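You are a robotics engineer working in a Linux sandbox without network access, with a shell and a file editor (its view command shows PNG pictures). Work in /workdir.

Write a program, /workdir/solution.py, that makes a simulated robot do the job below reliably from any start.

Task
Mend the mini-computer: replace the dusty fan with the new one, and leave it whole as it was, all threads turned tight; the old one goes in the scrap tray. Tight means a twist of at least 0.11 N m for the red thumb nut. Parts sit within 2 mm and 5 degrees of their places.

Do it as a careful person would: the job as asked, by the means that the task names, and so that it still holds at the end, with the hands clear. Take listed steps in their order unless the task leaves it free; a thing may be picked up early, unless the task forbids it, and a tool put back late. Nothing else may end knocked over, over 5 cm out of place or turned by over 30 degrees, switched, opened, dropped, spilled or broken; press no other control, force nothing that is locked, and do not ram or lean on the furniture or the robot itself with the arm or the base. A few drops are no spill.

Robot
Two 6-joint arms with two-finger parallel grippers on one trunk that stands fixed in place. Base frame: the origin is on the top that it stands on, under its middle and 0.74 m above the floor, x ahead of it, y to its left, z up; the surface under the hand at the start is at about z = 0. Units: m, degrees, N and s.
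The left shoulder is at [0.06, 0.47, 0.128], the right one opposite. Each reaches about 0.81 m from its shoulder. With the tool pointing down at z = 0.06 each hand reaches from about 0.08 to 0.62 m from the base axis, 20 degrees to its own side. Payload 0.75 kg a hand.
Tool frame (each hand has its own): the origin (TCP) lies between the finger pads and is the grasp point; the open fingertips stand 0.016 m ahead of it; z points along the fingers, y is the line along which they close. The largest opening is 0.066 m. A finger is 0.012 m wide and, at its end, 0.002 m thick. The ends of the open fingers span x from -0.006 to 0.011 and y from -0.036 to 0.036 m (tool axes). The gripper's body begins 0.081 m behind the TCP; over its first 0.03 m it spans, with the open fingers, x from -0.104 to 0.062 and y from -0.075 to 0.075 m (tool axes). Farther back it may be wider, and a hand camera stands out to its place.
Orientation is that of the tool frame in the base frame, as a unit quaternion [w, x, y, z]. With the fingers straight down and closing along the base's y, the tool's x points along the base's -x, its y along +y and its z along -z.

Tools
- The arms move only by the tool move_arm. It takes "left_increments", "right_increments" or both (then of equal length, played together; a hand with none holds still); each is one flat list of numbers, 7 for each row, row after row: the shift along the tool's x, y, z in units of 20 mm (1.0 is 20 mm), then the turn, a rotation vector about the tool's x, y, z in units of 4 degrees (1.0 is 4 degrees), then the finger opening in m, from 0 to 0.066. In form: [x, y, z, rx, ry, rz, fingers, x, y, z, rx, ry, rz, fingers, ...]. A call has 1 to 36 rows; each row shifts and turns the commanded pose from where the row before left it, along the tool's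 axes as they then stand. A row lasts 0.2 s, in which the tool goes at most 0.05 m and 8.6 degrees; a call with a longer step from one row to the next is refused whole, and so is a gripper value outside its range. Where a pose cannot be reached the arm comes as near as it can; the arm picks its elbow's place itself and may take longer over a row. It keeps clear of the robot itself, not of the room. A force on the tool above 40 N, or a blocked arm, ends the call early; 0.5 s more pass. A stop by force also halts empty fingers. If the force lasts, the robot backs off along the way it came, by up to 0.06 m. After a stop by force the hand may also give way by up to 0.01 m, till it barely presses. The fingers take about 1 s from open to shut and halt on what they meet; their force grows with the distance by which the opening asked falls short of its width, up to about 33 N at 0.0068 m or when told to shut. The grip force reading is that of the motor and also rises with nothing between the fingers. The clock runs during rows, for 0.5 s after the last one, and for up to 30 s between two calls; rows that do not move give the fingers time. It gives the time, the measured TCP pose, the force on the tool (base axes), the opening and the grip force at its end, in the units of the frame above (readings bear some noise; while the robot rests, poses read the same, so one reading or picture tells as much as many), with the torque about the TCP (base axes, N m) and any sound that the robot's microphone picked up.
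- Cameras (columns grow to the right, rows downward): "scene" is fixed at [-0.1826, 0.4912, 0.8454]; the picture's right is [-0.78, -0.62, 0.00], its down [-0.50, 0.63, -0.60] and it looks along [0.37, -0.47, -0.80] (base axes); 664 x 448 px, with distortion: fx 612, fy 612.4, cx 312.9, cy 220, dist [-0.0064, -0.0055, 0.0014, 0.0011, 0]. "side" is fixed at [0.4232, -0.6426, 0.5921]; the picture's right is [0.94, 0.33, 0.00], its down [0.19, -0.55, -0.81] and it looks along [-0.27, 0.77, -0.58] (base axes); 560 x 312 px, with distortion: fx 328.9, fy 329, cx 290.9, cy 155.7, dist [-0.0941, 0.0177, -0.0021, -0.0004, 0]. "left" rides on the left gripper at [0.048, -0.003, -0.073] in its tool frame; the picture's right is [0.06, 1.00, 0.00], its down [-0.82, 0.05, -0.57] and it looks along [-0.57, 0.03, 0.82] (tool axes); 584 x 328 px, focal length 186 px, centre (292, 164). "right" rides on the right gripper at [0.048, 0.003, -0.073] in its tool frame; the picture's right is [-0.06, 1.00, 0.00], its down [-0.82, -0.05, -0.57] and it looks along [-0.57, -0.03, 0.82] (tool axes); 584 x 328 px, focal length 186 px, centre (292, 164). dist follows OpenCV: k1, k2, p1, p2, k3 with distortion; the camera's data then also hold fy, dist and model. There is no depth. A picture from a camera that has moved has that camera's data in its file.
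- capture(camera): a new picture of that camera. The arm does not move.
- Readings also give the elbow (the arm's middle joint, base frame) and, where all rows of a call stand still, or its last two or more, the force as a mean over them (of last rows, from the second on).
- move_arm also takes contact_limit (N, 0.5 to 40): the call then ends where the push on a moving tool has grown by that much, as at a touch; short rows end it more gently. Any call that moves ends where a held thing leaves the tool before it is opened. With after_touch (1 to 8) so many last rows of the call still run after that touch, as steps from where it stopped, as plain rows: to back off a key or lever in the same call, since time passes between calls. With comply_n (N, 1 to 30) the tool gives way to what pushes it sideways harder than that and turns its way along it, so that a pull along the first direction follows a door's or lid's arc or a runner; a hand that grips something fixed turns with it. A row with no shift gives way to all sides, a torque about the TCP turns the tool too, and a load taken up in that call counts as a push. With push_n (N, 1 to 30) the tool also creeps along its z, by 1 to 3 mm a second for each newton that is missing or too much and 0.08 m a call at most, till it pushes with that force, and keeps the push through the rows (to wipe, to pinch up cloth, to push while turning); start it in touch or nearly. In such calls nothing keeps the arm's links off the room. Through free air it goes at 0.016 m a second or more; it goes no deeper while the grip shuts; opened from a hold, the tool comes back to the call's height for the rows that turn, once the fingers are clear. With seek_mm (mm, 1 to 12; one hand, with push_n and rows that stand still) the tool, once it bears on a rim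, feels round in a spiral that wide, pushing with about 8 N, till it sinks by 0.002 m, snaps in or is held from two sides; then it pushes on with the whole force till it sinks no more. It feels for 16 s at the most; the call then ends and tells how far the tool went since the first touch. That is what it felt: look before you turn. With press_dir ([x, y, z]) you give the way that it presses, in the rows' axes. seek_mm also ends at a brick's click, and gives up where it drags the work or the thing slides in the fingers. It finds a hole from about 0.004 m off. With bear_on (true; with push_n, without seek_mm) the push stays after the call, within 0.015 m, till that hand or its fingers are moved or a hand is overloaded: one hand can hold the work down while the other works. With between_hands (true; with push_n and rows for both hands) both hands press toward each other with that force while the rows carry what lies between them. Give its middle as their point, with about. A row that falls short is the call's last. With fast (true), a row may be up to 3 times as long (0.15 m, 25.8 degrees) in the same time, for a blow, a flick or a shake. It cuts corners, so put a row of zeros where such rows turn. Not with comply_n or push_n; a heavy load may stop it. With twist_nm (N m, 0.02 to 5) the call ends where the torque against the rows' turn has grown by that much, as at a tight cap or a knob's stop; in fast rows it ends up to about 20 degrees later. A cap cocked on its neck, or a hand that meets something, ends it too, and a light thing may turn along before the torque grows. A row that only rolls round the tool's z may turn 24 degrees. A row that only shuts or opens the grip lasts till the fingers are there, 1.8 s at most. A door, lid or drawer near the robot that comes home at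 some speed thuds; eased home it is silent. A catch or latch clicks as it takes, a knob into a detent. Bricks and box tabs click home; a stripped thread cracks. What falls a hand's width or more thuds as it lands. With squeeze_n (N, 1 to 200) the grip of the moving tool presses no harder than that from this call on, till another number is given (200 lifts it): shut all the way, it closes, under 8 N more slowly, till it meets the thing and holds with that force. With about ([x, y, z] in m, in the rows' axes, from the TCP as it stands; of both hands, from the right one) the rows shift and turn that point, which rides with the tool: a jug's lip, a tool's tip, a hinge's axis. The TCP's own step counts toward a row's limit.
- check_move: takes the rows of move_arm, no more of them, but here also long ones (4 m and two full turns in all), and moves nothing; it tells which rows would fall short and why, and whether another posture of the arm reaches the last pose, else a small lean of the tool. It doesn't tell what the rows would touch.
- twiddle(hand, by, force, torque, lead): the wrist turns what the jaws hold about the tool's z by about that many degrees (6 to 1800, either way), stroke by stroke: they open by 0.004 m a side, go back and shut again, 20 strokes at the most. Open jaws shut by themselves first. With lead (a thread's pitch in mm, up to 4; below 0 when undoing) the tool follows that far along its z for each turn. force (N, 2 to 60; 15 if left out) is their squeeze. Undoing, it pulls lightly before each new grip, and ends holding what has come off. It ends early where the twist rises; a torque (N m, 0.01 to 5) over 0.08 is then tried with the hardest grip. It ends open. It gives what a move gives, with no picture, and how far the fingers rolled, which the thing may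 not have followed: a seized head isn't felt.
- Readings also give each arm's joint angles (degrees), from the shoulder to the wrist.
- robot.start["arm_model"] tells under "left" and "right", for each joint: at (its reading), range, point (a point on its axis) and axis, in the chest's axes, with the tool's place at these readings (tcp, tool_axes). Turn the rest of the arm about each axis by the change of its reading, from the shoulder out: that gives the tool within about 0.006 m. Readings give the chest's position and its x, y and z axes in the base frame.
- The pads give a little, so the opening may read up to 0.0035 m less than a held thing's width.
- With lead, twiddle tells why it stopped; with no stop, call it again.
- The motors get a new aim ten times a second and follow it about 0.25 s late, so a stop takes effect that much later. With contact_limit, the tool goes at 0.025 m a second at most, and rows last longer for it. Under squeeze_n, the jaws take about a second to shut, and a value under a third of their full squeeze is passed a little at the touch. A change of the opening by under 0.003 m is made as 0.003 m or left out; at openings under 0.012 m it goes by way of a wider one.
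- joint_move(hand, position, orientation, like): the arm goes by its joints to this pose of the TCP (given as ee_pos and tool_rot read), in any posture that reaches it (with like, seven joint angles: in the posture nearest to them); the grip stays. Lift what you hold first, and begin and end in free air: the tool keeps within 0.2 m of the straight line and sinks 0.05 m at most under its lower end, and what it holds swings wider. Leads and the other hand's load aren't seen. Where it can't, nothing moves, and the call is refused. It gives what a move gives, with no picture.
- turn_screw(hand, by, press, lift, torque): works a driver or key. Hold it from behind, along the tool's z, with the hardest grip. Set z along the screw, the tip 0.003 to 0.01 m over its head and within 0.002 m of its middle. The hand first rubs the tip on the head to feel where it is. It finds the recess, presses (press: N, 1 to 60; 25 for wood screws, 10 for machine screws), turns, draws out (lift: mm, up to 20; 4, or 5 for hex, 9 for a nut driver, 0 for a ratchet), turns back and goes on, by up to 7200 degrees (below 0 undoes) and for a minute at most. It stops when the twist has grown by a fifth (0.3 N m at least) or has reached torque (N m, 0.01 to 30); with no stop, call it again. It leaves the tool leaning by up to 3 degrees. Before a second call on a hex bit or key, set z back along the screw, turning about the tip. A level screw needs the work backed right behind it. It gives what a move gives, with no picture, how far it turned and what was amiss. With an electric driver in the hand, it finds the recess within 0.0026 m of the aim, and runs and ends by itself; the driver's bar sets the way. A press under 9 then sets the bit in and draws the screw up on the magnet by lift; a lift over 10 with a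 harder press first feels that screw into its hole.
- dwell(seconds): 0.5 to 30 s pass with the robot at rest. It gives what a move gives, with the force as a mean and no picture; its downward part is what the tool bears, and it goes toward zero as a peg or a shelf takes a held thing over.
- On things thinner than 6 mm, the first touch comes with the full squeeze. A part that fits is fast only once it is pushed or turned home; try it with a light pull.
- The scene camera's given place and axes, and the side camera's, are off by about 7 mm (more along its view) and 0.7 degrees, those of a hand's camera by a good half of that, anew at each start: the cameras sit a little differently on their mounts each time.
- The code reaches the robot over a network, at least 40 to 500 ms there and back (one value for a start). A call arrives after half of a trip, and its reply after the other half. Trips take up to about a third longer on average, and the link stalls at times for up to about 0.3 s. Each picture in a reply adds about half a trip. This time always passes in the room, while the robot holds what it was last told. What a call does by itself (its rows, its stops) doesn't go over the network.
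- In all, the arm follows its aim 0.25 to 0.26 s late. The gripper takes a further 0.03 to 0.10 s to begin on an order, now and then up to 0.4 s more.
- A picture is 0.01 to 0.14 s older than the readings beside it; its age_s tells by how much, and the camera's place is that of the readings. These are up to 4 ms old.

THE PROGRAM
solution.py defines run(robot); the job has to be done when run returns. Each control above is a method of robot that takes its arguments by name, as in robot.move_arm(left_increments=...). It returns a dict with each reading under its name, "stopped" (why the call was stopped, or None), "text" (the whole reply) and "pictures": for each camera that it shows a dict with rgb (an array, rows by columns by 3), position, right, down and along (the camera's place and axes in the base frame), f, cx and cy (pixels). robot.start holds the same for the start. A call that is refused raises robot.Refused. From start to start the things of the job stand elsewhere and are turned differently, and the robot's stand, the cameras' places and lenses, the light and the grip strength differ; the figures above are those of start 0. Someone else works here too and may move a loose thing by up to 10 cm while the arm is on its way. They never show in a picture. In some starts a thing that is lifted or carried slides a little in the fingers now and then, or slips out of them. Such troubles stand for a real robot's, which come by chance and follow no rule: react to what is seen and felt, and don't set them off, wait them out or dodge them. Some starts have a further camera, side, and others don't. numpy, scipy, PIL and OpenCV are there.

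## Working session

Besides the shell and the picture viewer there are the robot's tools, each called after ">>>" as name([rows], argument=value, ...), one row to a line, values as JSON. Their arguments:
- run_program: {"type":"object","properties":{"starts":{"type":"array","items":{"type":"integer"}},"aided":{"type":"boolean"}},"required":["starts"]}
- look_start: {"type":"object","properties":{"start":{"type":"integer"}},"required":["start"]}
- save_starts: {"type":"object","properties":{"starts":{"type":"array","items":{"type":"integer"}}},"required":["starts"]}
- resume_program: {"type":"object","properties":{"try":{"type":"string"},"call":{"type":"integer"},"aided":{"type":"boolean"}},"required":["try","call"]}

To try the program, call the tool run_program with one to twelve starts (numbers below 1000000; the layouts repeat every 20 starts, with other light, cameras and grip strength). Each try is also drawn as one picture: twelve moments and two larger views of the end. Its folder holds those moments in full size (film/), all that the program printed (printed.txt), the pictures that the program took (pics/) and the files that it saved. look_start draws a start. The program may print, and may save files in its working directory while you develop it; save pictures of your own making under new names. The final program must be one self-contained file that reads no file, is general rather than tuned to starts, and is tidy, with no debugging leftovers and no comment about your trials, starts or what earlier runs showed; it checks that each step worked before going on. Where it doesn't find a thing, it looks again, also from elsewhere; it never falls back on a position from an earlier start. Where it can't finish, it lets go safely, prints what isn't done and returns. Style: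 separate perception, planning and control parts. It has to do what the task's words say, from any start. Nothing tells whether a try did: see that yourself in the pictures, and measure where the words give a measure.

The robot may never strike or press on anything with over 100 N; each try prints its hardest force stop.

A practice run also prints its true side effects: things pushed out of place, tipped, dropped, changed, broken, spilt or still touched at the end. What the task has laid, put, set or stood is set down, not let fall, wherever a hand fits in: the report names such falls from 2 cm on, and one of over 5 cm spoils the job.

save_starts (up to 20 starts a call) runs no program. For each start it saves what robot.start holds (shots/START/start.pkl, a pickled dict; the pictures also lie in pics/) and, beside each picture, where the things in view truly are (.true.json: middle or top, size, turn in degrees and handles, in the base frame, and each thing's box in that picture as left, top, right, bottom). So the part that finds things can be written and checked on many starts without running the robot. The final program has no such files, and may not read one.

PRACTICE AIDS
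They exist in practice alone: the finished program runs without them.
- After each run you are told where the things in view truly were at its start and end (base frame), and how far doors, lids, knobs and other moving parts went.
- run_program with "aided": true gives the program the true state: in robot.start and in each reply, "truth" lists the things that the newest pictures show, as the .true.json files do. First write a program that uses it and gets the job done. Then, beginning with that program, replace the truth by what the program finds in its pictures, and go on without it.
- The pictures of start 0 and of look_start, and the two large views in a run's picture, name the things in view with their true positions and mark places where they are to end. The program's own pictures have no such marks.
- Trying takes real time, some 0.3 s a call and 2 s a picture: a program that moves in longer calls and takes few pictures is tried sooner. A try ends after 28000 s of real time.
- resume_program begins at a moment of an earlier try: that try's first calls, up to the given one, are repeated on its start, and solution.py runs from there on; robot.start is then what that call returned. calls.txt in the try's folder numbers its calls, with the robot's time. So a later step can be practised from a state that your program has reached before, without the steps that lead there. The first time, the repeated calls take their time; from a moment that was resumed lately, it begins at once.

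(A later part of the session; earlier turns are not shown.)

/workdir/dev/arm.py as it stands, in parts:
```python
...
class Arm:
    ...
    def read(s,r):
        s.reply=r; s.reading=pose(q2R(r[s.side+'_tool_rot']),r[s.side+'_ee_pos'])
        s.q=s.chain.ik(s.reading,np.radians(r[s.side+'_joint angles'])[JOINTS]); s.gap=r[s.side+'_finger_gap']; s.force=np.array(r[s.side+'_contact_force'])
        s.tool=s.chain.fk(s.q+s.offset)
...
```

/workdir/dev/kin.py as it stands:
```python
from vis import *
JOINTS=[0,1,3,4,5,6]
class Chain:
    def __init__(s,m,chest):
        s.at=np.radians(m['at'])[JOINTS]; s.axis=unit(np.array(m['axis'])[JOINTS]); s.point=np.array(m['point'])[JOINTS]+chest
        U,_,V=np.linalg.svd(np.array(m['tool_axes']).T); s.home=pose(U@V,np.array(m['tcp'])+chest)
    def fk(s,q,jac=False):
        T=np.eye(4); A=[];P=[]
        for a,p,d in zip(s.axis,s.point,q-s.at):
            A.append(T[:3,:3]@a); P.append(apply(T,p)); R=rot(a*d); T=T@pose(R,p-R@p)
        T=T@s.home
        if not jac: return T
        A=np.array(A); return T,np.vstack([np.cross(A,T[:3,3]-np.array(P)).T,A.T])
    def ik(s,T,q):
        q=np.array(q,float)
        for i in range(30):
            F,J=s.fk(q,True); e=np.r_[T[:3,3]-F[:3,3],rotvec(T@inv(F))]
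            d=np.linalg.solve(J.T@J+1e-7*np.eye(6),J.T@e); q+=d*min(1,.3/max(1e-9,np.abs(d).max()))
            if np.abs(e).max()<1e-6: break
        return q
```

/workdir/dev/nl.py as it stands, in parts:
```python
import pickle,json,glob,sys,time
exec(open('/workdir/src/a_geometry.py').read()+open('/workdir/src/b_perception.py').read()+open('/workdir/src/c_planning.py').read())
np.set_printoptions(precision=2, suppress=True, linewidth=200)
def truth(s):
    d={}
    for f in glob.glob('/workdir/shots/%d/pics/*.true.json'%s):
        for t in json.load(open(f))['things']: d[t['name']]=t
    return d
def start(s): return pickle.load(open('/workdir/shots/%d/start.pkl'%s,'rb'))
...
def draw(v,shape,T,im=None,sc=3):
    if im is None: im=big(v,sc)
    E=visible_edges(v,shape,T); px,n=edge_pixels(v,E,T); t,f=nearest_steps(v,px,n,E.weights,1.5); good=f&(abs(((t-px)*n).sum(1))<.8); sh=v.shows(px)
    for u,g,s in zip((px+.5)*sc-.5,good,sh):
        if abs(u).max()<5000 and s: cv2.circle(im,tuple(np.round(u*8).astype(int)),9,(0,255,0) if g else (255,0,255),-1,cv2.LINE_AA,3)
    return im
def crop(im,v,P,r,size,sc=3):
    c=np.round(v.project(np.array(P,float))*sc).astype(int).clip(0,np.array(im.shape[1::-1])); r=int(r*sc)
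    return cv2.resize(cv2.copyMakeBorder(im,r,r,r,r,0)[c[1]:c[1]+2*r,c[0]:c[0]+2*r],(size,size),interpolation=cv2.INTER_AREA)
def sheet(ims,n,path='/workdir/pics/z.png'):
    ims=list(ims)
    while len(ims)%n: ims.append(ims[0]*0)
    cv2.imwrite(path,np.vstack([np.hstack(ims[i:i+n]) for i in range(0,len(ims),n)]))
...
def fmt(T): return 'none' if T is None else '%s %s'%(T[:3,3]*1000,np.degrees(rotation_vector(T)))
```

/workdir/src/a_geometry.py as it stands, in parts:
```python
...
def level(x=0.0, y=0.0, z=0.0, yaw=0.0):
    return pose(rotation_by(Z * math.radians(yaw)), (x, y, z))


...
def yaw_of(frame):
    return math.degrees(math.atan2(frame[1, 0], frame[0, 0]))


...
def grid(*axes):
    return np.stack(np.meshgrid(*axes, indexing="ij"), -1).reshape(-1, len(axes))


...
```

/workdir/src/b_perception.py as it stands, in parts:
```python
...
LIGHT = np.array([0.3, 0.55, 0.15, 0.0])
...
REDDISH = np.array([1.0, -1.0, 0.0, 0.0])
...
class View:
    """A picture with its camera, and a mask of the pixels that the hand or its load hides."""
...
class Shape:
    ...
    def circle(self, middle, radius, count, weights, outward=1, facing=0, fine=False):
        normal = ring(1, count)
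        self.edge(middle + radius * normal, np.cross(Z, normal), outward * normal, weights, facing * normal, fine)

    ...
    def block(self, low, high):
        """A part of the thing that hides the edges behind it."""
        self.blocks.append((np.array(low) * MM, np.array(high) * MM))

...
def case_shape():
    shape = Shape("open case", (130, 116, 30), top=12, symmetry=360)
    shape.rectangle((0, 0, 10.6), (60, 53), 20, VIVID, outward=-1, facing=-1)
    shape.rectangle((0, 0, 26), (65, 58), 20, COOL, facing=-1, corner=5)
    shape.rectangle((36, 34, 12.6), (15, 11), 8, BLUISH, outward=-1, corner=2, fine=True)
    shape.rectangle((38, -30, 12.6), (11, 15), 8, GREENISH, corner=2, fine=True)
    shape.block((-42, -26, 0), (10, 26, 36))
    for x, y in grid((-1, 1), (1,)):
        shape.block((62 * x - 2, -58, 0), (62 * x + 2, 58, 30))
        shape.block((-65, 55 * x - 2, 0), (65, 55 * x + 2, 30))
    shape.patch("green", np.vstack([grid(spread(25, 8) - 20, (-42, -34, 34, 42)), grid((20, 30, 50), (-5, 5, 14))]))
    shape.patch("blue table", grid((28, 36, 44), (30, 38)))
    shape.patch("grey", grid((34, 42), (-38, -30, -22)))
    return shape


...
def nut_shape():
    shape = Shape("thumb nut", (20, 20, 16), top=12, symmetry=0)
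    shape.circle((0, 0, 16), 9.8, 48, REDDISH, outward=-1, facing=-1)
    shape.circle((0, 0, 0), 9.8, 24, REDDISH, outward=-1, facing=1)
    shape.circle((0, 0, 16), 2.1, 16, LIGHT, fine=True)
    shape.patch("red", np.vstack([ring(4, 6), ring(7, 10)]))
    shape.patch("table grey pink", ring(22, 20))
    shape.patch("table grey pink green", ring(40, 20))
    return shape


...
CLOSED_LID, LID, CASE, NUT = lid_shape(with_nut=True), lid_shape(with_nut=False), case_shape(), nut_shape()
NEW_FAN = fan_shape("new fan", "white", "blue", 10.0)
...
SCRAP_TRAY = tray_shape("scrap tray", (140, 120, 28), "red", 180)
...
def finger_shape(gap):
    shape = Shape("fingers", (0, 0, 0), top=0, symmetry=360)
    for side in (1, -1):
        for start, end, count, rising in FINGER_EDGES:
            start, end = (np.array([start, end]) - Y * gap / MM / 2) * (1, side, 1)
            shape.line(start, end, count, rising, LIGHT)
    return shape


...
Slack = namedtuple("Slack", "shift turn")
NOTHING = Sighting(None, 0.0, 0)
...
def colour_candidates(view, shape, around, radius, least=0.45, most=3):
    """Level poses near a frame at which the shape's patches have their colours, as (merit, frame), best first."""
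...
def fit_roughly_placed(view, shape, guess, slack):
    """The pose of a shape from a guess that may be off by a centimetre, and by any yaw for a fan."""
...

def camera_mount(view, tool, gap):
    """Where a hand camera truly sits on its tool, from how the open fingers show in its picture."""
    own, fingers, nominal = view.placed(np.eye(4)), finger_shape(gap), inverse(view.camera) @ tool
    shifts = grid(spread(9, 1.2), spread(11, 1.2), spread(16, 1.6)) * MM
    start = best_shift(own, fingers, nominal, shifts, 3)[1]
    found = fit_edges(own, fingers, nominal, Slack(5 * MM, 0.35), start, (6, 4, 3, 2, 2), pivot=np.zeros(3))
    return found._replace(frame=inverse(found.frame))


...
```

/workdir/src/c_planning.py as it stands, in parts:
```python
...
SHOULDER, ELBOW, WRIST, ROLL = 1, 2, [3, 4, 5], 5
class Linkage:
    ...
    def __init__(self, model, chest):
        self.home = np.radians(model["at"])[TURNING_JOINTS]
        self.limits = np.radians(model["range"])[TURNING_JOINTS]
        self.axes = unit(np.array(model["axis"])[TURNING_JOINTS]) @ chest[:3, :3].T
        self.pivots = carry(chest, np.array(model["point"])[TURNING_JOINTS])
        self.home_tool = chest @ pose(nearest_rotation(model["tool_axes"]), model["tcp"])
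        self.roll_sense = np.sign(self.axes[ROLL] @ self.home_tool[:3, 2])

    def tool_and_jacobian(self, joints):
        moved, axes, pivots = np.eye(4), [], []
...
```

```bash
cd /workdir; cat dev/e6.py; echo ------; cat dev/e7.py; echo ------; cat dev/e8.py; echo -----; cat dev/build.sh; echo; cat runs/009_start0/out.txt | head -70
```

```text
def roll_by(a,deg,grip=None,**kw):
    n=max(1,math.ceil(abs(deg)/22)); sg=np.sign(a.chain.axis[5]@a.chain.home[:3,2])
    r=a.send([[0,0,0,0,0,sg*deg/n/4,a.grip]]*n+[[0]*6+[a.grip]],**kw); a.cmd=a.cmd+np.radians([0,0,0,0,0,deg]); return r
def keep_roll(a,x,y,z):
    return down(x,y,z,yaw_of(a.tool@pose(np.diag([-1.,1,-1]))))
def goto_q6(a,p,**kw):
    sol=a.solve
    def solve(T,roll=None):
        return a.chain.ik(T,a.q+a.offset)-a.offset
    a.solve=solve; a.goto(keep_roll(a,*p),**kw); del a.solve
def run(robot):
    try:
        L,R=Arm(robot,'left'),Arm(robot,'right')
        L.goto(down(.25,.40,.22,0),tries=1); a=R
        C=truth_pose(robot.start,'mini-computer'); yaw=yaw_of(C); nut=apply(C,(.04,0,0))
        a.goto(down(nut[0],nut[1],.16,0),tries=1); C=see_lid(a,C,True)
        roll_to(a,160)
        goto_q6(a,apply(C,(.04,0,.11)),tol=(.001,.002,.7),tries=3); C=see_lid(a,C)
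        a.fingers(.034,3)
        goto_q6(a,apply(C,(.04,0,.085)),tol=(.001,.002,.7),tries=3); C=see_lid(a,C)
        for k in range(8):
            goto_q6(a,apply(C,(.04,0,.069+.0006*k)),tol=(.0006,.0015,.7),tries=5,step=.008)
            p0=(inv(C)@a.tool)[:3,3]*1000
            a.fingers(0,2,squeeze_n=15); p1=(inv(C)@a.tool)[:3,3]*1000
            r=roll_by(a,-320); p2=(inv(C)@a.tool)[:3,3]*1000
            log('stroke',k,p0,p1,p2,'gap',a.gap,'q6',np.degrees(a.q[5]).round(),r[a.side+'_moment'],r['t'])
            if k==7: break
            a.fingers(.034,2); roll_to(a,160); C=see_lid(a,C); show(a,'red thumb nut','mini-computer')
        C=see_lid(a,C); show(a,'red thumb nut','mini-computer')
        goto_q6(a,apply(C,(.04,0,.10)),tries=2,step=.008); C=see_lid(a,C); show(a,'red thumb nut','mini-computer')
        a.goto(down(.30,-.03,.10,0),tries=1); a.look()
        a.goto(down(.30,-.03,.035,0),tries=3); a.look()
        a.goto(down(.30,-.03,.019,0),tries=3,step=.005); a.fingers(.04,2); a.look(); show(a,'red thumb nut')
        a.goto(down(.30,-.03,.10,0),tries=1); a.fingers(.066,2)
        G=C@down(-.005,0,.11,180)
        a.goto(G,tries=2); C=see_lid(a,C)
        a.goto(C@down(-.005,0,.085,180),tries=3); C=see_lid(a,C)
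        a.goto(C@down(-.005,0,.068,180),tol=(.001,.001,.7),tries=4,step=.006); C=see_lid(a,C)
        a.fingers(0,2,squeeze_n=25); a.look(); show(a,'finned lid','mini-computer')
        a.goto(C@down(-.005,0,.09,180),tries=3,step=.005); a.look(); show(a,'finned lid','mini-computer')
        a.goto(C@down(-.005,0,.13,180),tries=2,step=.01); a.look(); show(a,'finned lid','mini-computer')
        a.call('capture',camera='side');a.call('capture',camera='scene')
        y=yaw_of(C)+180
        a.goto(down(.14,-.22,.13,y),tries=1); a.goto(down(.14,-.22,.06,y),tries=2); a.goto(down(.14,-.22,.04,y),tries=3,step=.005)
        a.fingers(.066,2); a.look(); show(a,'finned lid')
        a.goto(down(.14,-.22,.14,y),tries=1)
        for yy in (180,90,0):
            for z in (.14,.075):
                a.goto(C@down(-.01,0,z,yy),tries=2); a.look(); log(a.truth)
            a.goto(C@down(-.01,0,.14,yy),tries=1)
    finally: pickle.dump(LOG,open('log.pkl','wb'))
------
def run(robot):
    try:
        log(list(robot.start.keys()))
        st=pickle.load(open('/workdir/shots/0/start.pkl','rb'))
        robot.start.setdefault('arm_model',st['arm_model'])
        a=Arm(robot,'right'); a.offset=np.radians([0,.4,.09,-1.11,-2.65,.55]); a.read(robot.start)
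        r=a.call('joint_move',hand='right',position=list(a.reading[:3,3]),orientation=robot.start['right_tool_rot']); a.cmd=a.q.copy()
        C=level(.1992,.0032,0,-33.6)
        a.goto(C@down(-.0165,0,.10,180),tries=2); a.look()
        a.goto(C@down(-.0165,0,.06,180),tries=3); a.look()
        a.goto(C@down(-.0165,0,.043,180),tol=(.001,.001,.7),tries=4,step=.006); a.look()
        a.fingers(0,2,squeeze_n=12); a.look(); show(a,'dusty fan','mini-computer')
        a.goto(C@down(-.0165,0,.053,180),tries=2,step=.004); a.look(); show(a,'dusty fan','mini-computer')
        a.goto(C@down(-.0165,0,.065,180),tries=2,step=.004); a.look(); show(a,'dusty fan','mini-computer')
        a.goto(C@down(-.0165,0,.10,180),tries=1,step=.01); a.look(); show(a,'dusty fan','mini-computer')
        a.goto(down(.33,.05,.10,150),tries=1); a.goto(down(.33,.05,.04,150),tries=2); a.goto(down(.33,.05,.021,150),tries=3,step=.005)
        a.fingers(.066,2); a.look(); show(a,'dusty fan')
        a.goto(down(.33,.05,.10,150),tries=1); a.look()
        for yy in (180,90,0):
            for z in (.12,.08):
                a.goto(C@down(-.0165,0,z,yy),tries=2); a.look()
            if yy==180: a.goto(C@down(-.0165,0,.058,yy),tries=2); a.look()
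            a.goto(C@down(-.0165,0,.12,yy),tries=1)
        for yy in (-68,22,112):
            for z in (.12,.06):
                a.goto(down(.375,-.215,z,yy),tries=2); a.look()
            a.goto(down(.375,-.215,.12,yy),tries=1)
    finally: pickle.dump(LOG,open('log.pkl','wb'))
------
def run(robot):
    try:
        st=pickle.load(open('/workdir/shots/0/start.pkl','rb'))
        robot.start.setdefault('arm_model',st['arm_model'])
        a=Arm(robot,'right'); a.offset=np.radians([0,.4,.09,-1.11,-2.65,.55]); a.read(robot.start)
        r=a.call('joint_move',hand='right',position=list(a.reading[:3,3]),orientation=robot.start['right_tool_rot']); a.cmd=a.q.copy()
        b=Arm(robot,'left')
        r=b.call('joint_move',hand='left',position=list(b.reading[:3,3]),orientation=robot.start['left_tool_rot']); b.cmd=b.q.copy()
        C=level(.1992,.0032,0,-33.6)
        a.look()
        a.goto(C@down(-.01,0,.14,90),tries=1)
        for y,z,t in ((-.09,.06,20),(-.075,.05,35)):
            a.goto(C@down(-.01,y,.12,90)@pose(rot([0,-math.radians(t),0])),tries=1)
            a.goto(C@down(-.01,y,z,90)@pose(rot([0,-math.radians(t),0])),tries=2); a.look()
        a.goto(C@down(-.01,-.09,.14,90),tries=1)
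        D=level(.141,-.2225,-.027,-33)
        a.goto(D@down(-.005,0,.13,180),tries=2)
        v=a.look(); f=find_lid(v,D,v.hidden,.02); D=f['T']; log(f['share'],D[:3,3]*1000,np.degrees(rotvec(D)))
        a.goto(D@down(-.005,0,.068,180),tol=(.001,.001,.7),tries=4,step=.01)
        a.fingers(0,2,squeeze_n=25); a.look()
        a.goto(down(.2,-.15,.2,150),tries=1)
        a.goto(down(.22,-.02,.22,150),tries=1); a.look()
        b.goto(down(.22,.2,.12,-90),tries=1); b.look()
        for t,y in ((30,.15),(50,.125)):
            b.goto(down(.22,y,.10,-90)@pose(rot([0,-math.radians(t),0])),tries=2); b.look()
        b.goto(down(.22,.3,.2,-90),tries=1)
    finally: pickle.dump(LOG,open('log.pkl','wb'))
-----
cat vis.py <(tail -n +2 kin.py) arm.py $1 > ../solution.py

left goto [250. 400. 220.] n 0 err [-0.9  -0.3  -2.1   0.46  0.69 -0.11] t 2.8
right goto [223.29 -13.6  160.  ] n 0 err [-1.71  0.2   0.4   0.23 -0.    0.11] t 5.0
mount 0.95 [ 47.83   3.19 -79.49]
lid 1.00 208 [200.33   5.11   0.41] [ -0.02   0.   -31.16] off [ 0.    0.37  0.06 -1.22 -2.65  0.01]
right goto [234.58 -15.56 110.41] n 2 err [ 0.37  0.41  0.3  -0.33 -0.02  0.08] t 9.5
lid 0.99 174 [199.91   6.2    0.04] [  0.01  -0.12 -31.79] off [ 0.    0.39  0.07 -1.08 -2.63  0.7 ]
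right fingers 0.034 gap 0.0339 0.1
right goto [233.74 -14.84  85.12] n 2 err [-0.56 -0.6   0.39  0.22 -0.09 -0.23] t 13.5
lid 0.99 132 [199.57   5.95   0.02] [  0.04  -0.   -31.62] off [ 0.    0.4   0.08 -1.08 -2.6   0.69]
right goto [233.62 -15.07  69.01] n 4 err [-0.62 -0.39  0.13 -0.15  0.27 -0.06] t 19.9
right fingers 0 gap 0.0194 12.5
stroke 0 [40.32  0.66 68.87] [39.41  0.43 68.45] [39.9   0.39 68.65] gap 0.0187 q6 -161.0 [-0.1, 0.02, -0.06] 25.4
right fingers 0.034 gap 0.0338 0.1
lid 1.00 108 [199.24   5.76  -0.21] [  0.1    0.1  -31.46] off [ 0.    0.36  0.13 -1.15 -2.55  0.48]
  truth red thumb nut [0.223, -0.014, 0.059] -86.0 0
  truth mini-computer [0.189, 0.007, 0.029] -31.0 0
right goto [233.44 -15.27  69.31] n 3 err [ 0.1  -0.04  0.13  0.01 -0.26  0.18] t 34.8
right fingers 0 gap 0.0192 12.9
stroke 1 [39.89 -0.02 69.47] [40.05  0.3  69.55] [40.54  0.85 69.96] gap 0.0192 q6 -161.0 [-0.04, -0.12, -0.04] 40.4
right fingers 0.034 gap 0.0342 0.0
lid 1.00 120 [199.41   5.54  -0.12] [ -0.02  -0.07 -31.51] off [ 0.    0.35  0.12 -1.1  -2.55  0.58]
  truth red thumb nut [0.223, -0.014, 0.059] -126.0 0
  truth mini-computer [0.189, 0.007, 0.029] -31.0 0
right goto [233.43 -15.32  70.13] n 2 err [-0.29  0.28  1.06  0.28 -0.14  0.24] t 48.8
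right fingers 0 gap 0.019 12.6
stroke 2 [40.39 -0.09 69.14] [40.67 -0.96 68.78] [40.21 -3.82 69.28] gap 0.0189 q6 -160.0 [-0.24, 0.11, -0.05] 54.3
right fingers 0.034 gap 0.0338 0.0
lid 1.00 117 [199.45   4.34   0.04] [  0.01   0.04 -32.82] off [ 0.    0.35  0.12 -1.13 -2.55  0.69]
  truth red thumb nut [0.223, -0.016, 0.06] -174.0 0
  truth mini-computer [0.189, 0.005, 0.029] -32.0 0
right goto [233.1  -17.37  70.81] n 1 err [-0.04 -0.33  0.17  0.22  0.28 -0.09] t 60.5
right fingers 0 gap 0.019 13.1
stroke 3 [39.86  0.3  70.63] [39.86  0.3  70.83] [40.25  0.44 71.43] gap 0.019 q6 -160.0 [-0.22, 0.1, -0.07] 66.1
right fingers 0.034 gap 0.0341 0.0
lid 0.99 118 [199.77   4.47   0.05] [ -0.04   0.02 -32.93] off [ 0.    0.35  0.11 -1.13 -2.57  0.87]
  truth red thumb nut [0.223, -0.016, 0.06] 146.0 0
  truth mini-computer [0.189, 0.005, 0.029] -32.0 0
right goto [233.38 -17.23  71.45] n 1 err [-0.15 -0.02 -0.37  0.19  0.3   0.17] t 72.7
right fingers 0 gap 0.0192 12.4
stroke 4 [40.12  0.1  71.77] [39.98 -0.45 72.07] [39.74 -0.61 72.58] gap 0.0192 q6 -160.0 [-0.18, 0.17, -0.08] 78.2
right fingers 0.034 gap 0.0342 0.1
lid 1.00 120 [199.64   4.46  -0.04] [  0.03  -0.03 -33.01] off [ 0.    0.35  0.12 -1.12 -2.56  0.84]
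  truth red thumb nut [0.223, -0.016, 0.061] 105.0 0
  truth mini-computer [0.189, 0.005, 0.029] -32.0 0
right goto [233.14 -17.35  71.98] n 4 err [-0.5   0.22 -0.25 -0.04  0.52  0.31] t 88.8
right fingers 0 gap 0.0189 12.7
stroke 5 [40.54  0.09 72.25] [40.28 -0.8  71.82] [40.26 -1.87 72.31] gap 0.0189 q6 -160.0 [-0.01, -0.06, -0.03] 94.3
right fingers 0.034 gap 0.0339 0.1
lid 1.00 116 [199.58   3.66  -0.01] [  0.02   0.01 -33.53] off [ 0.    0.35  0.12 -1.12 -2.54  0.8 ]
  truth red thumb nut [0.222, -0.017, 0.062] 64.0 0
  truth mini-computer [0.189, 0.005, 0.029] -32.0 0
right goto [232.93 -18.46  72.57] n 1 err [-0.24  0.41 -0.16 -0.01  0.04  0.33] t 101.0
right fingers 0 gap 0.019 16.3
stroke 6 [40.43 -0.21 72.76] [39.09  1.07 72.5 ] [40.54  1.43 72.8 ] gap 0.019 q6 -160.0 [0.29, -0.01, -0.03] 106.5
right fingers 0.034 gap 0.0341 0.1
lid 0.99 122 [199.69   3.62  -0.06] [ -0.     0.07 -33.15] off [ 0.    0.34  0.12 -1.16 -2.55  0.43]
  truth red thumb nut [0.223, -0.017, 0.062] 24.0 0
  truth mini-computer [0.189, 0.005, 0.029] -32.0 0
right goto [233.26 -18.28  73.1 ] n 4 err [ 0.26 -0.12 -0.71 -0.34  0.08  0.01] t 116.2
right fingers 0 gap 0.0192 12.5
stroke 7 [39.71 -0.04 73.91] [39.71  0.47 74.04] [40.33 -0.1  74.21] gap 0.019 q6 -160.0 [-0.25, 0.13, -0.05] 122.0
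lid 1.00 157 [199.58   2.99   0.19] [ -0.04  -0.02 -32.94] off [ 0.    0.36  0.12 -1.15 -2.57  0.47]
  truth red thumb nut [0.222, -0.017, 0.063] -19.0 1
  truth mini-computer [0.189, 0.005, 0.029] -32.0 0
right goto [233.13 -18.68 100.22] n 1 err [ 0.4  -0.49 -2.39 -0.27  0.11 -0.16] t 125.2
lid 1.00 160 [200.3    3.47  -0.02] [ -0.05   0.02 -33.06] off [ 0.    0.35  0.1  -1.16 -2.6   0.4 ]
  truth red thumb nut [0.222, -0.017, 0.092] -22.0 2
  truth mini-computer [0.189, 0.005, 0.029] -32.0 0
right goto [300. -30. 100.] n 0 err [ 0.12 -1.21 -4.69 -0.63 -0.02 -0.22] t 132.9
right goto [300. -30.  35.] n 1 err [-0.69 -0.23 -2.12 -0.43  0.16  0.14] t 134.6
```

View /workdir/start0/pics/000_scene.png

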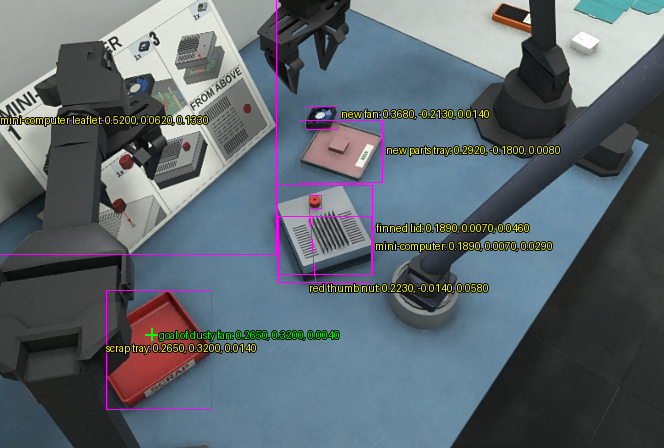

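```bash
cd /workdir; ls -t dev/*.py | head -8; for f in $(grep -l "nl.py" dev/t*.py); do echo "--- $f"; cat $f; done | head -120; python3 - <<'E'
exec(open('/workdir/dev/nl.py').read())
st=start(0)
print({k:v for k,v in st.items() if k not in('pictures','text','arm_model')})
for s in ('left','right'): print(s,st['arm_model'][s])
for s in range(20):
    t=truth(s); print(s,' '.join('%s %s %s'%(n[:7],np.round(np.array(t[n]['centre'])*1000).astype(int)[:2],t[n].get('yaw')) for n in ('mini-computer','new fan','scrap tray','mini-computer leaflet') if n in t))
E
```

```text
dev/t20.py
dev/t19.py
dev/nl.py
dev/t18.py
dev/t17.py
dev/t16.py
dev/t15.py
dev/t14.py
{'stopped': None, 't': 0.0, 'left_ee_pos': [0.3573, 0.218, 0.2174], 'left_tool_rot': [-0.003, 0.0, 1.0, 0.004], 'left_contact_force': [0.3, 0.2, 0.4], 'left_moment': [-0.02, 0.03, -0.03], 'left_finger_gap': 0.0659, 'left_finger_force': 0.0, 'left_joint angles': [40.3, 6.3, 0.0, 84.2, 0.0, 90.2, 40.2], 'left_elbow': [0.1301, 0.41, 0.42], 'right_ee_pos': [0.2801, -0.0752, 0.269], 'right_tool_rot': [-0.004, 0.0, 1.0, -0.006], 'right_contact_force': [-0.4, -0.1, 0.6], 'right_moment': [-0.04, 0.01, -0.01], 'right_finger_gap': 0.0659, 'right_finger_force': 0.1, 'right_joint angles': [60.8, 22.0, 0.0, 51.6, 0.1, 107.2, 60.8], 'right_elbow': [0.1419, -0.324, 0.384], 'chest position': [0.0, -0.0002, 0.1278], 'chest axes': [[1.0, -0.0002, 0.0], [0.0002, 1.0, 0.0], [0.0, 0.0, 1.0]]}
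left {'at': [40.31, 6.3, 0.01, 84.2, -0.05, 90.17, 40.24], 'range': [[-175.0, 175.0], [-104.0, 70.0], [0.0, 0.0], [2.0, 178.0], [-175.0, 175.0], [-105.0, 126.0], [-175.0, 175.0]], 'point': [[0.06, 0.47, -0.048], [0.06, 0.47, 0.0], [0.06, 0.47, 0.0], [0.1302, 0.4104, 0.2917], [0.2828, 0.281, 0.29], [0.359, 0.2164, 0.2891], [0.3581, 0.2172, 0.1844]], 'axis': [[0.0, 0.0, -1.0], [0.6469, 0.7626, 0.0], [0.0, 0.0, 0.0], [0.6469, 0.7626, 0.0], [-0.7626, 0.6468, 0.0086], [0.6469, 0.7626, 0.0008], [0.0084, -0.0082, 0.9999]], 'slides': [False, False, False, False, False, False, False], 'tcp': [0.3574, 0.218, 0.0894], 'tool_axes': [[-1.0, 0.0002, 0.0076], [0.0003, 1.0, 0.0082], [-0.0076, 0.0082, -0.9999]]}
right {'at': [60.83, 21.96, 0.0, 51.63, 0.07, 107.23, 60.81], 'range': [[-175.0, 175.0], [-104.0, 70.0], [0.0, 0.0], [2.0, 178.0], [-175.0, 175.0], [-105.0, 126.0], [-175.0, 175.0]], 'point': [[0.06, -0.47, -0.048], [0.06, -0.47, 0.0], [0.06, -0.47, 0.0], [0.1416, -0.3238, 0.256], [0.2351, -0.1563, 0.3125], [0.2819, -0.0725, 0.3408], [0.281, -0.0738, 0.236]], 'axis': [[0.0, 0.0, 1.0], [-0.8732, 0.4874, 0.0], [0.0, 0.0, 0.0], [-0.8732, 0.4874, 0.0], [0.4675, 0.8376, 0.2825], [-0.8733, 0.4871, 0.0012], [-0.008, -0.0119, -0.9999]], 'slides': [False, False, False, False, False, False, False], 'tcp': [0.2803, -0.0749, 0.141], 'tool_axes': [[-1.0, 0.0001, 0.0072], [0.0, 0.9999, -0.0119], [-0.0072, -0.0119, -0.9999]]}
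0 mini-co [189   7] -31.0 new fan [ 368 -213] -68.0 scrap t [265 320] -103.0 mini-co [520  62] -89.0
1 mini-co [196 -32] -100.0 new fan [ 250 -270] 97.0 scrap t [320 330] -77.0 mini-co [511   6] -91.0
2 mini-co [171 123] -15.0 new fan [ 285 -268] -44.0 scrap t [251 344] -116.0 mini-co [514 124] -93.0
3 mini-co [133  79] -93.0 new fan [ 290 -259] 89.0 scrap t [197 283] -90.0 mini-co [425   5] -90.0
4 mini-co [157  41] -74.0 new fan [ 195 -263] 38.0 scrap t [268 290] -92.0 mini-co [465  49] -86.0
5 mini-co [190 -66] -50.0 new fan [ 365 -250] 122.0 scrap t [374 223] -96.0 mini-co [563 124] -87.0
6 mini-co [156 -37] -55.0 new fan [ 305 -320] 66.0 scrap t [352 310] -96.0 mini-co [544 -36] -89.0
7 mini-co [203  14] 62.0 new fan [ 93 287] 104.0 scrap t [  40 -240] 116.0
8 mini-co [338 -18] -98.0 new fan [ 370 -308] 130.0 scrap t [337 298] -96.0 mini-co [559 -21] -89.0
9 mini-co [366  42] -107.0 new fan [ 380 -293] 75.0 scrap t [309 262] -88.0 mini-co [558 -16] -90.0
10 mini-co [197  87] -89.0 new fan [ 252 -200] 79.0 scrap t [236 279] -67.0 mini-co [472 -25] -93.0
11 mini-co [341  72] -78.0 new fan [ 357 -305] 80.0 scrap t [340 277] -85.0 mini-co [569 -16] -93.0
12 mini-co [212 -65] -115.0 new fan [ 312 -225] -108.0 scrap t [330 245] -83.0 mini-co [572 -64] -90.0
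13 mini-co [226  22] -83.0 new fan [ 171 -312] 128.0 scrap t [169 227] -107.0 mini-co [422   5] -88.0
14 mini-co [213  81] -150.0 new fan [ 371 -234] -69.0 scrap t [304 326] -109.0 mini-co [518  86] -93.0
15 mini-co [250 -38] -87.0 new fan [ 217 -267] -103.0 scrap t [252 310] -101.0 mini-co [449  49] -90.0
16 mini-co [176  37] -163.0 new fan [ 267 -252] 10.0 scrap t [295 319] -95.0 mini-co [512  14] -89.0
17 mini-co [189  41] -143.0 new fan [ 356 -316] -156.0 scrap t [341 287] -74.0 mini-co [523 -74] -92.0
18 mini-co [155   7] -80.0 new fan [ 263 -260] -42.0 scrap t [287 295] -122.0 mini-co [518 -36] -90.0
19 mini-co [241 -45] -71.0 new fan [ 368 -152] -158.0 scrap t [258 323] -76.0 mini-co [529  -3] -89.0
```

```bash
cd /workdir; python3 - <<'E'
import re
p='src/b_perception.py'; s=open(p).read()
s=s.replace('''    for x, y in grid((-1, 1), (1,)):
        shape.block((62 * x - 2, -58, 0), (62 * x + 2, 58, 30))
        shape.block((-65, 55 * x - 2, 0), (65, 55 * x + 2, 30))
''','''    for side in (1, -1):
        shape.block((62 * side - 2, -58, 0), (62 * side + 2, 58, 30))
        shape.block((-65, 55 * side - 2, 0), (65, 55 * side + 2, 30))
''')
s=s.replace('''    shape.circle((0, 0, 16), 9.8, 48, REDDISH, outward=-1, facing=-1)
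    shape.circle((0, 0, 0), 9.8, 24, REDDISH, outward=-1, facing=1)
    shape.circle((0, 0, 16), 2.1, 16, LIGHT, fine=True)
''','''    shape.circle((0, 0, 16), 9.05, 48, REDDISH, outward=-1, facing=-1)
    shape.circle((0, 0, 0), 8.45, 24, REDDISH, outward=-1, facing=1)
    shape.circle((0, 0, 16), 1.9, 16, LIGHT, fine=True)
''')
s=s.replace('''def camera_mount(view, tool, gap):''','''def search(views, shape, height, slack):
    """The pose of a shape that stands anywhere on the table at about some height, or None."""
    best, frame = 0.42, None
    for view in views:
        for merit, guess in colour_candidates(view, shape, level(x=0.22, z=height), 0.5):
            found = fit_roughly_placed(view, shape, guess, slack) if merit > best else NOTHING
            if merit * found.share > best:
                best, frame = merit * found.share, found.frame
    return frame


def camera_mount(view, tool, gap):''')
open(p,'w').write(s)
p='src/c_planning.py'; s=open(p).read()
s=s.replace('''        self.roll_sense = np.sign(self.axes[ROLL] @ self.home_tool[:3, 2])
''','''        self.roll_sense = np.sign(self.axes[ROLL] @ self.home_tool[:3, 2])
        self.axes[ROLL], self.pivots[ROLL] = self.roll_sense * self.home_tool[:3, 2], self.home_tool[:3, 3]
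''')
open(p,'w').write(s)
E
cat > dev/s1.py <<'E'
exec(open('/workdir/dev/nl.py').read())
import sys
for s in range(int(sys.argv[1]),int(sys.argv[2])):
    st=start(s); t=truth(s); t0=time.time()
    views=[View(st['pictures'][c]) for c in ('scene','side') if c in st['pictures']]
    out=[]
    for vs in (views,views[:1]):
      for sh,h,n,sl in ((CLOSED_LID,.027,'mini-computer',Slack((.02,.02,.004),(2,2,20))),(NEW_FAN,.008,'new fan',Slack((.02,.02,.005),(12,12,20))),(SCRAP_TRAY,0,'scrap tray',Slack((.02,.02,.004),(2,2,20)))):
        f=search(vs,sh,h,sl)
        out.append('none' if f is None else '%s %4.0f'%(np.round((f[:2,3]-t[n]['centre'][:2])*1000).astype(int),(yaw_of(f)-t[n]['yaw']+sh.symmetry/2)%sh.symmetry-sh.symmetry/2))
    print(s,' | '.join('%15s'%o for o in out),'%.1f'%(time.time()-t0),flush=True)
E
(python3 dev/s1.py 0 20 > /tmp/a.txt &  python3 dev/s1.py 20 40 > /tmp/b.txt; wait); cat /tmp/a.txt /tmp/b.txt
```

```text
0  [-22  19]   -0 |    [ 5 -9]    0 |    [ 5 12]    0 |  [-22  19]   -0 |  [-27  20]    1 |  [-20  18]   -1 6.0
1    [-4 -6]   -0 |    [-9 -6]   -0 |      [6 7]   -1 |    [-4 -6]   -0 |    [-9 -6]   -0 |      [6 7]   -1 5.6
2  [-12   3]   -0 |  [-14   8]   -0 |    [-9  8]    1 |  [-12   3]   -0 |  [-14   8]   -0 |    [-9  8]    1 5.3
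3    [-2  8]   -0 |  [-10  -4]   -1 |    [ 8 13]    0 |    [-2  8]   -0 |  [-12  30]   -0 |      [3 2]    2 6.0
4      [9 4]    1 |    [12  8]    0 |    [19 19]   -0 |      [9 4]    1 |    [12  8]    0 |    [14  1]    0 5.9
5    [ 4 -2]    0 |    [ 5 -8]   -0 |    [ 5 11]   -1 |    [ 7 -2]   -0 |    [ 5 -8]   -0 |    [ 5 11]   -1 6.2
6    [-3  1]   -0 |    [-1  3]    0 |    [10 23]   -0 |    [-3  1]   -0 |    [-1  3]    0 |    [10 23]   -0 5.6
7  [ -3 -13]   -0 |  [ -2 -10]    1 |            none |  [ -3 -13]   -0 |  [ -2 -10]    1 |            none 5.7
8    [ 0 -3]   -0 |      [0 2]   -2 |    [ 0 16]    0 |  [-14  -3]   -0 |            none |    [ 0 16]    0 6.9
9    [10  5]   -0 |  [  7 -16]    1 |    [15 14]   -1 |  [ 14 -49]    3 |  [  7 -16]    1 |    [-2 -5]    1 6.5
10  [  7 -12]   -1 |  [  7 -13]   -1 |    [20  3]   -1 |  [  7 -12]   -1 |  [  7 -13]   -1 |    [20  3]   -1 5.7
11    [-1 11]   -0 |    [ 0 17]    1 |    [ 2 18]   -1 |    [-1 11]   -0 |    [ 0 17]    1 |    [ 0 12]   -0 6.2
12    [20  3]   -0 |    [20  2]   -0 |    [28 11]   -0 |    [20  3]   -0 |    [20  2]   -0 |    [28 11]   -0 6.1
13      [2 3]   -1 |    [-3  0]   -0 |    [10 14]   -0 |      [2 3]   -1 |    [-3  0]   -0 |    [10 14]   -0 5.6
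14    [16 13]    0 |    [ 0 -5]    1 |    [32 31]   -1 |    [16 13]    0 |    [12 14]    2 |    [32 31]   -1 5.7
15    [-7 12]    1 |    [-7 12]    0 |    [ 0 29]    1 |    [-7 12]    1 |    [-7 12]    0 |    [ 0 29]    1 6.3
16    [-3  7]    0 |  [-14  25]   -3 |    [21  8]   -0 |    [-3  7]    0 |  [-14  25]   -3 |            none 6.5
17    [-3  5]   -0 |    [ 9 -1]    0 |    [29 24]    0 |    [12  0]   -0 |    [ 9 -1]    0 |    [29 24]    0 6.5
18    [-5  5]    1 |    [-2  6]   -0 |    [-2 12]   -0 |    [-5  5]    1 |    [-2  6]   -0 |    [-2 12]   -0 5.8
19    [ 8 -3]    0 |    [ 7 -4]   -0 |    [15 13]    0 |    [ 8 -3]    0 |    [ 7 -4]   -0 |    [15 13]    0 5.7
20  [-25   0]    0 |  [  3 -17]   -2 |    [15 -1]   -1 |  [-25   0]    0 |  [-23  -5]    1 |  [-25   0]   -0 5.6
21    [ 0 18]    0 |    [-5 18]   -0 |    [ 8 33]   -0 |    [ 0 18]    0 |    [-5 18]   -0 |    [ 8 33]   -0 5.7
22    [-7 -7]   -0 |  [-11  -1]   -1 |    [-5 -6]   -0 |    [-7 -7]   -0 |  [-11  -1]   -1 |    [-5 -6]   -0 5.2
23      [9 1]   -0 |    [11  1]    0 |    [18  5]    2 |      [9 1]   -0 |    [11  1]    0 |    [18  5]    2 5.5
24    [10  0]   -0 |      [5 1]   -0 |    [22 15]   -1 |    [10  0]   -0 |      [5 1]   -0 |    [22 15]   -1 5.8
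25    [-6 -2]   -0 |    [-9 -3]   -0 |      [7 8]   -1 |    [-6 -2]   -0 |    [-9 -3]   -0 |      [7 8]   -1 5.5
26    [-3 -8]   -1 |    [-5 -8]   -0 |    [13  8]   -1 |    [-3 -8]   -1 |    [-5 -8]   -0 |    [13  8]   -1 6.2
27    [-5 20]    1 |    [-8 19]    2 |    [-1  7]   -1 |    [-5 20]    1 |    [-8 19]    2 |    [-1  7]   -1 6.0
28    [-9 -1]   -1 |    [-2 -5]    1 |    [12 20]    0 |    [-3 -5]   -0 |    [-2 -5]    1 |    [12 20]    0 6.7
29  [-13 -14]   -0 |      [5 1]   -1 |    [-5 -3]   -1 |  [-13 -14]   -0 |            none |    [-5 -3]   -1 5.5
30    [-6  8]   -0 |    [-2  8]   -0 |    [-2 18]   -0 |    [-6  8]   -0 |    [-2  8]   -0 |    [-2 18]   -0 5.4
31    [-2 -4]   -0 |    [ 2 -7]   -0 |    [ 4 -5]   -1 |    [ 3 -6]   -1 |    [ 2 -7]   -0 |    [ 4 -5]   -1 6.4
32  [-10   2]   -0 |  [-10   3]    0 |  [-10  20]    1 |  [-12  12]    0 |  [-19   1]    1 |  [-10  20]    1 6.6
33    [ 5 10]   -0 |    [-1 -4]    1 |    [12 11]   -0 |    [ 5 10]   -0 |    [ 2 17]   -3 |    [12  6]   -1 6.5
34    [ 7 -3]    1 |    [-6 -5]    2 |    [14  4]   -0 |    [ 7 -3]    1 |    [-6 -5]    2 |    [14  4]   -0 5.6
35  [-10  -1]    0 |  [-12   1]   -0 |    [ 1 17]   -0 |  [-10  -1]    0 |  [-12   1]   -0 |    [ 1 17]   -0 5.8
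36    [12 -1]   -1 |  [-13   9]    0 |    [26 13]   -1 |    [12 -1]   -1 |    [ 6 -2]   -0 |    [26 13]   -1 6.5
37  [ -1 -19]    0 |  [ -3 -18]   -0 |      [9 1]    0 |  [ -1 -19]    0 |  [ -3 -18]   -0 |      [9 1]    0 6.9
38      [8 6]   -0 |      [7 7]   -0 |    [10  6]   -1 |      [8 6]   -0 |      [7 7]   -0 |    [10  6]   -1 5.8
39  [-11   0]    0 |  [-19  -4]    1 |    [-4 14]   -0 |  [-11   0]    0 |  [-19  -4]    1 |    [-4 14]   -0 5.9
```

```bash
cd /workdir; cat > dev/s2.py <<'E'
exec(open('/workdir/dev/nl.py').read())
ims=[]
for s in (4,12,14,17,21,24):
    st=start(s); t=truth(s)
    v=View(st['pictures']['scene'])
    f=search([v],SCRAP_TRAY,0,Slack((.02,.02,.004),(2,2,20)))
    print(s,fmt(f),t['scrap tray'])
    im=draw(v,SCRAP_TRAY,f)
    ims.append(crop(im,v,f[:3,3],75,400))
sheet(ims,3)
E
python3 dev/s2.py
```

```text
4 [282.3  291.06   1.66] [ 0.55  0.21 88.21] {'name': 'scrap tray', 'centre': [0.268, 0.29, 0.014], 'size': [0.14, 0.12, 0.028], 'yaw': -92.0, 'tilt': 0, 'foot_top_z': [0.0, 0.028], 'box': [325, 0, 471, 60]}
12 [357.84 256.11 -13.33] [-1.4   0.14 96.99] {'name': 'scrap tray', 'centre': [0.33, 0.245, 0.014], 'size': [0.14, 0.12, 0.028], 'yaw': -83.0, 'tilt': 0, 'foot_top_z': [0.0, 0.028], 'box': [358, 33, 489, 134]}
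14 [336.37 357.5  -10.83] [-0.11 -0.16 70.41] {'name': 'scrap tray', 'centre': [0.304, 0.326, 0.014], 'size': [0.14, 0.12, 0.028], 'yaw': -109.0, 'tilt': 0, 'foot_top_z': [0.0, 0.028], 'box': [278, 0, 411, 89]}
17 [369.98 311.47 -10.09] [  0.07  -0.22 106.18] {'name': 'scrap tray', 'centre': [0.341, 0.287, 0.014], 'size': [0.14, 0.12, 0.028], 'yaw': -74.0, 'tilt': 0, 'foot_top_z': [0.0, 0.028], 'box': [287, 0, 419, 114]}
21 [328.34 362.97  -9.46] [  0.26  -0.26 102.96] {'name': 'scrap tray', 'centre': [0.32, 0.33, 0.014], 'size': [0.14, 0.12, 0.028], 'yaw': -77.0, 'tilt': 0, 'foot_top_z': [0.0, 0.028], 'box': [394, 44, 540, 145]}
24 [290.45 305.08  -8.56] [-0.23 -0.11 87.45] {'name': 'scrap tray', 'centre': [0.268, 0.29, 0.014], 'size': [0.14, 0.12, 0.028], 'yaw': -92.0, 'tilt': 0, 'foot_top_z': [0.0, 0.028], 'box': [302, 24, 394, 106]}
```

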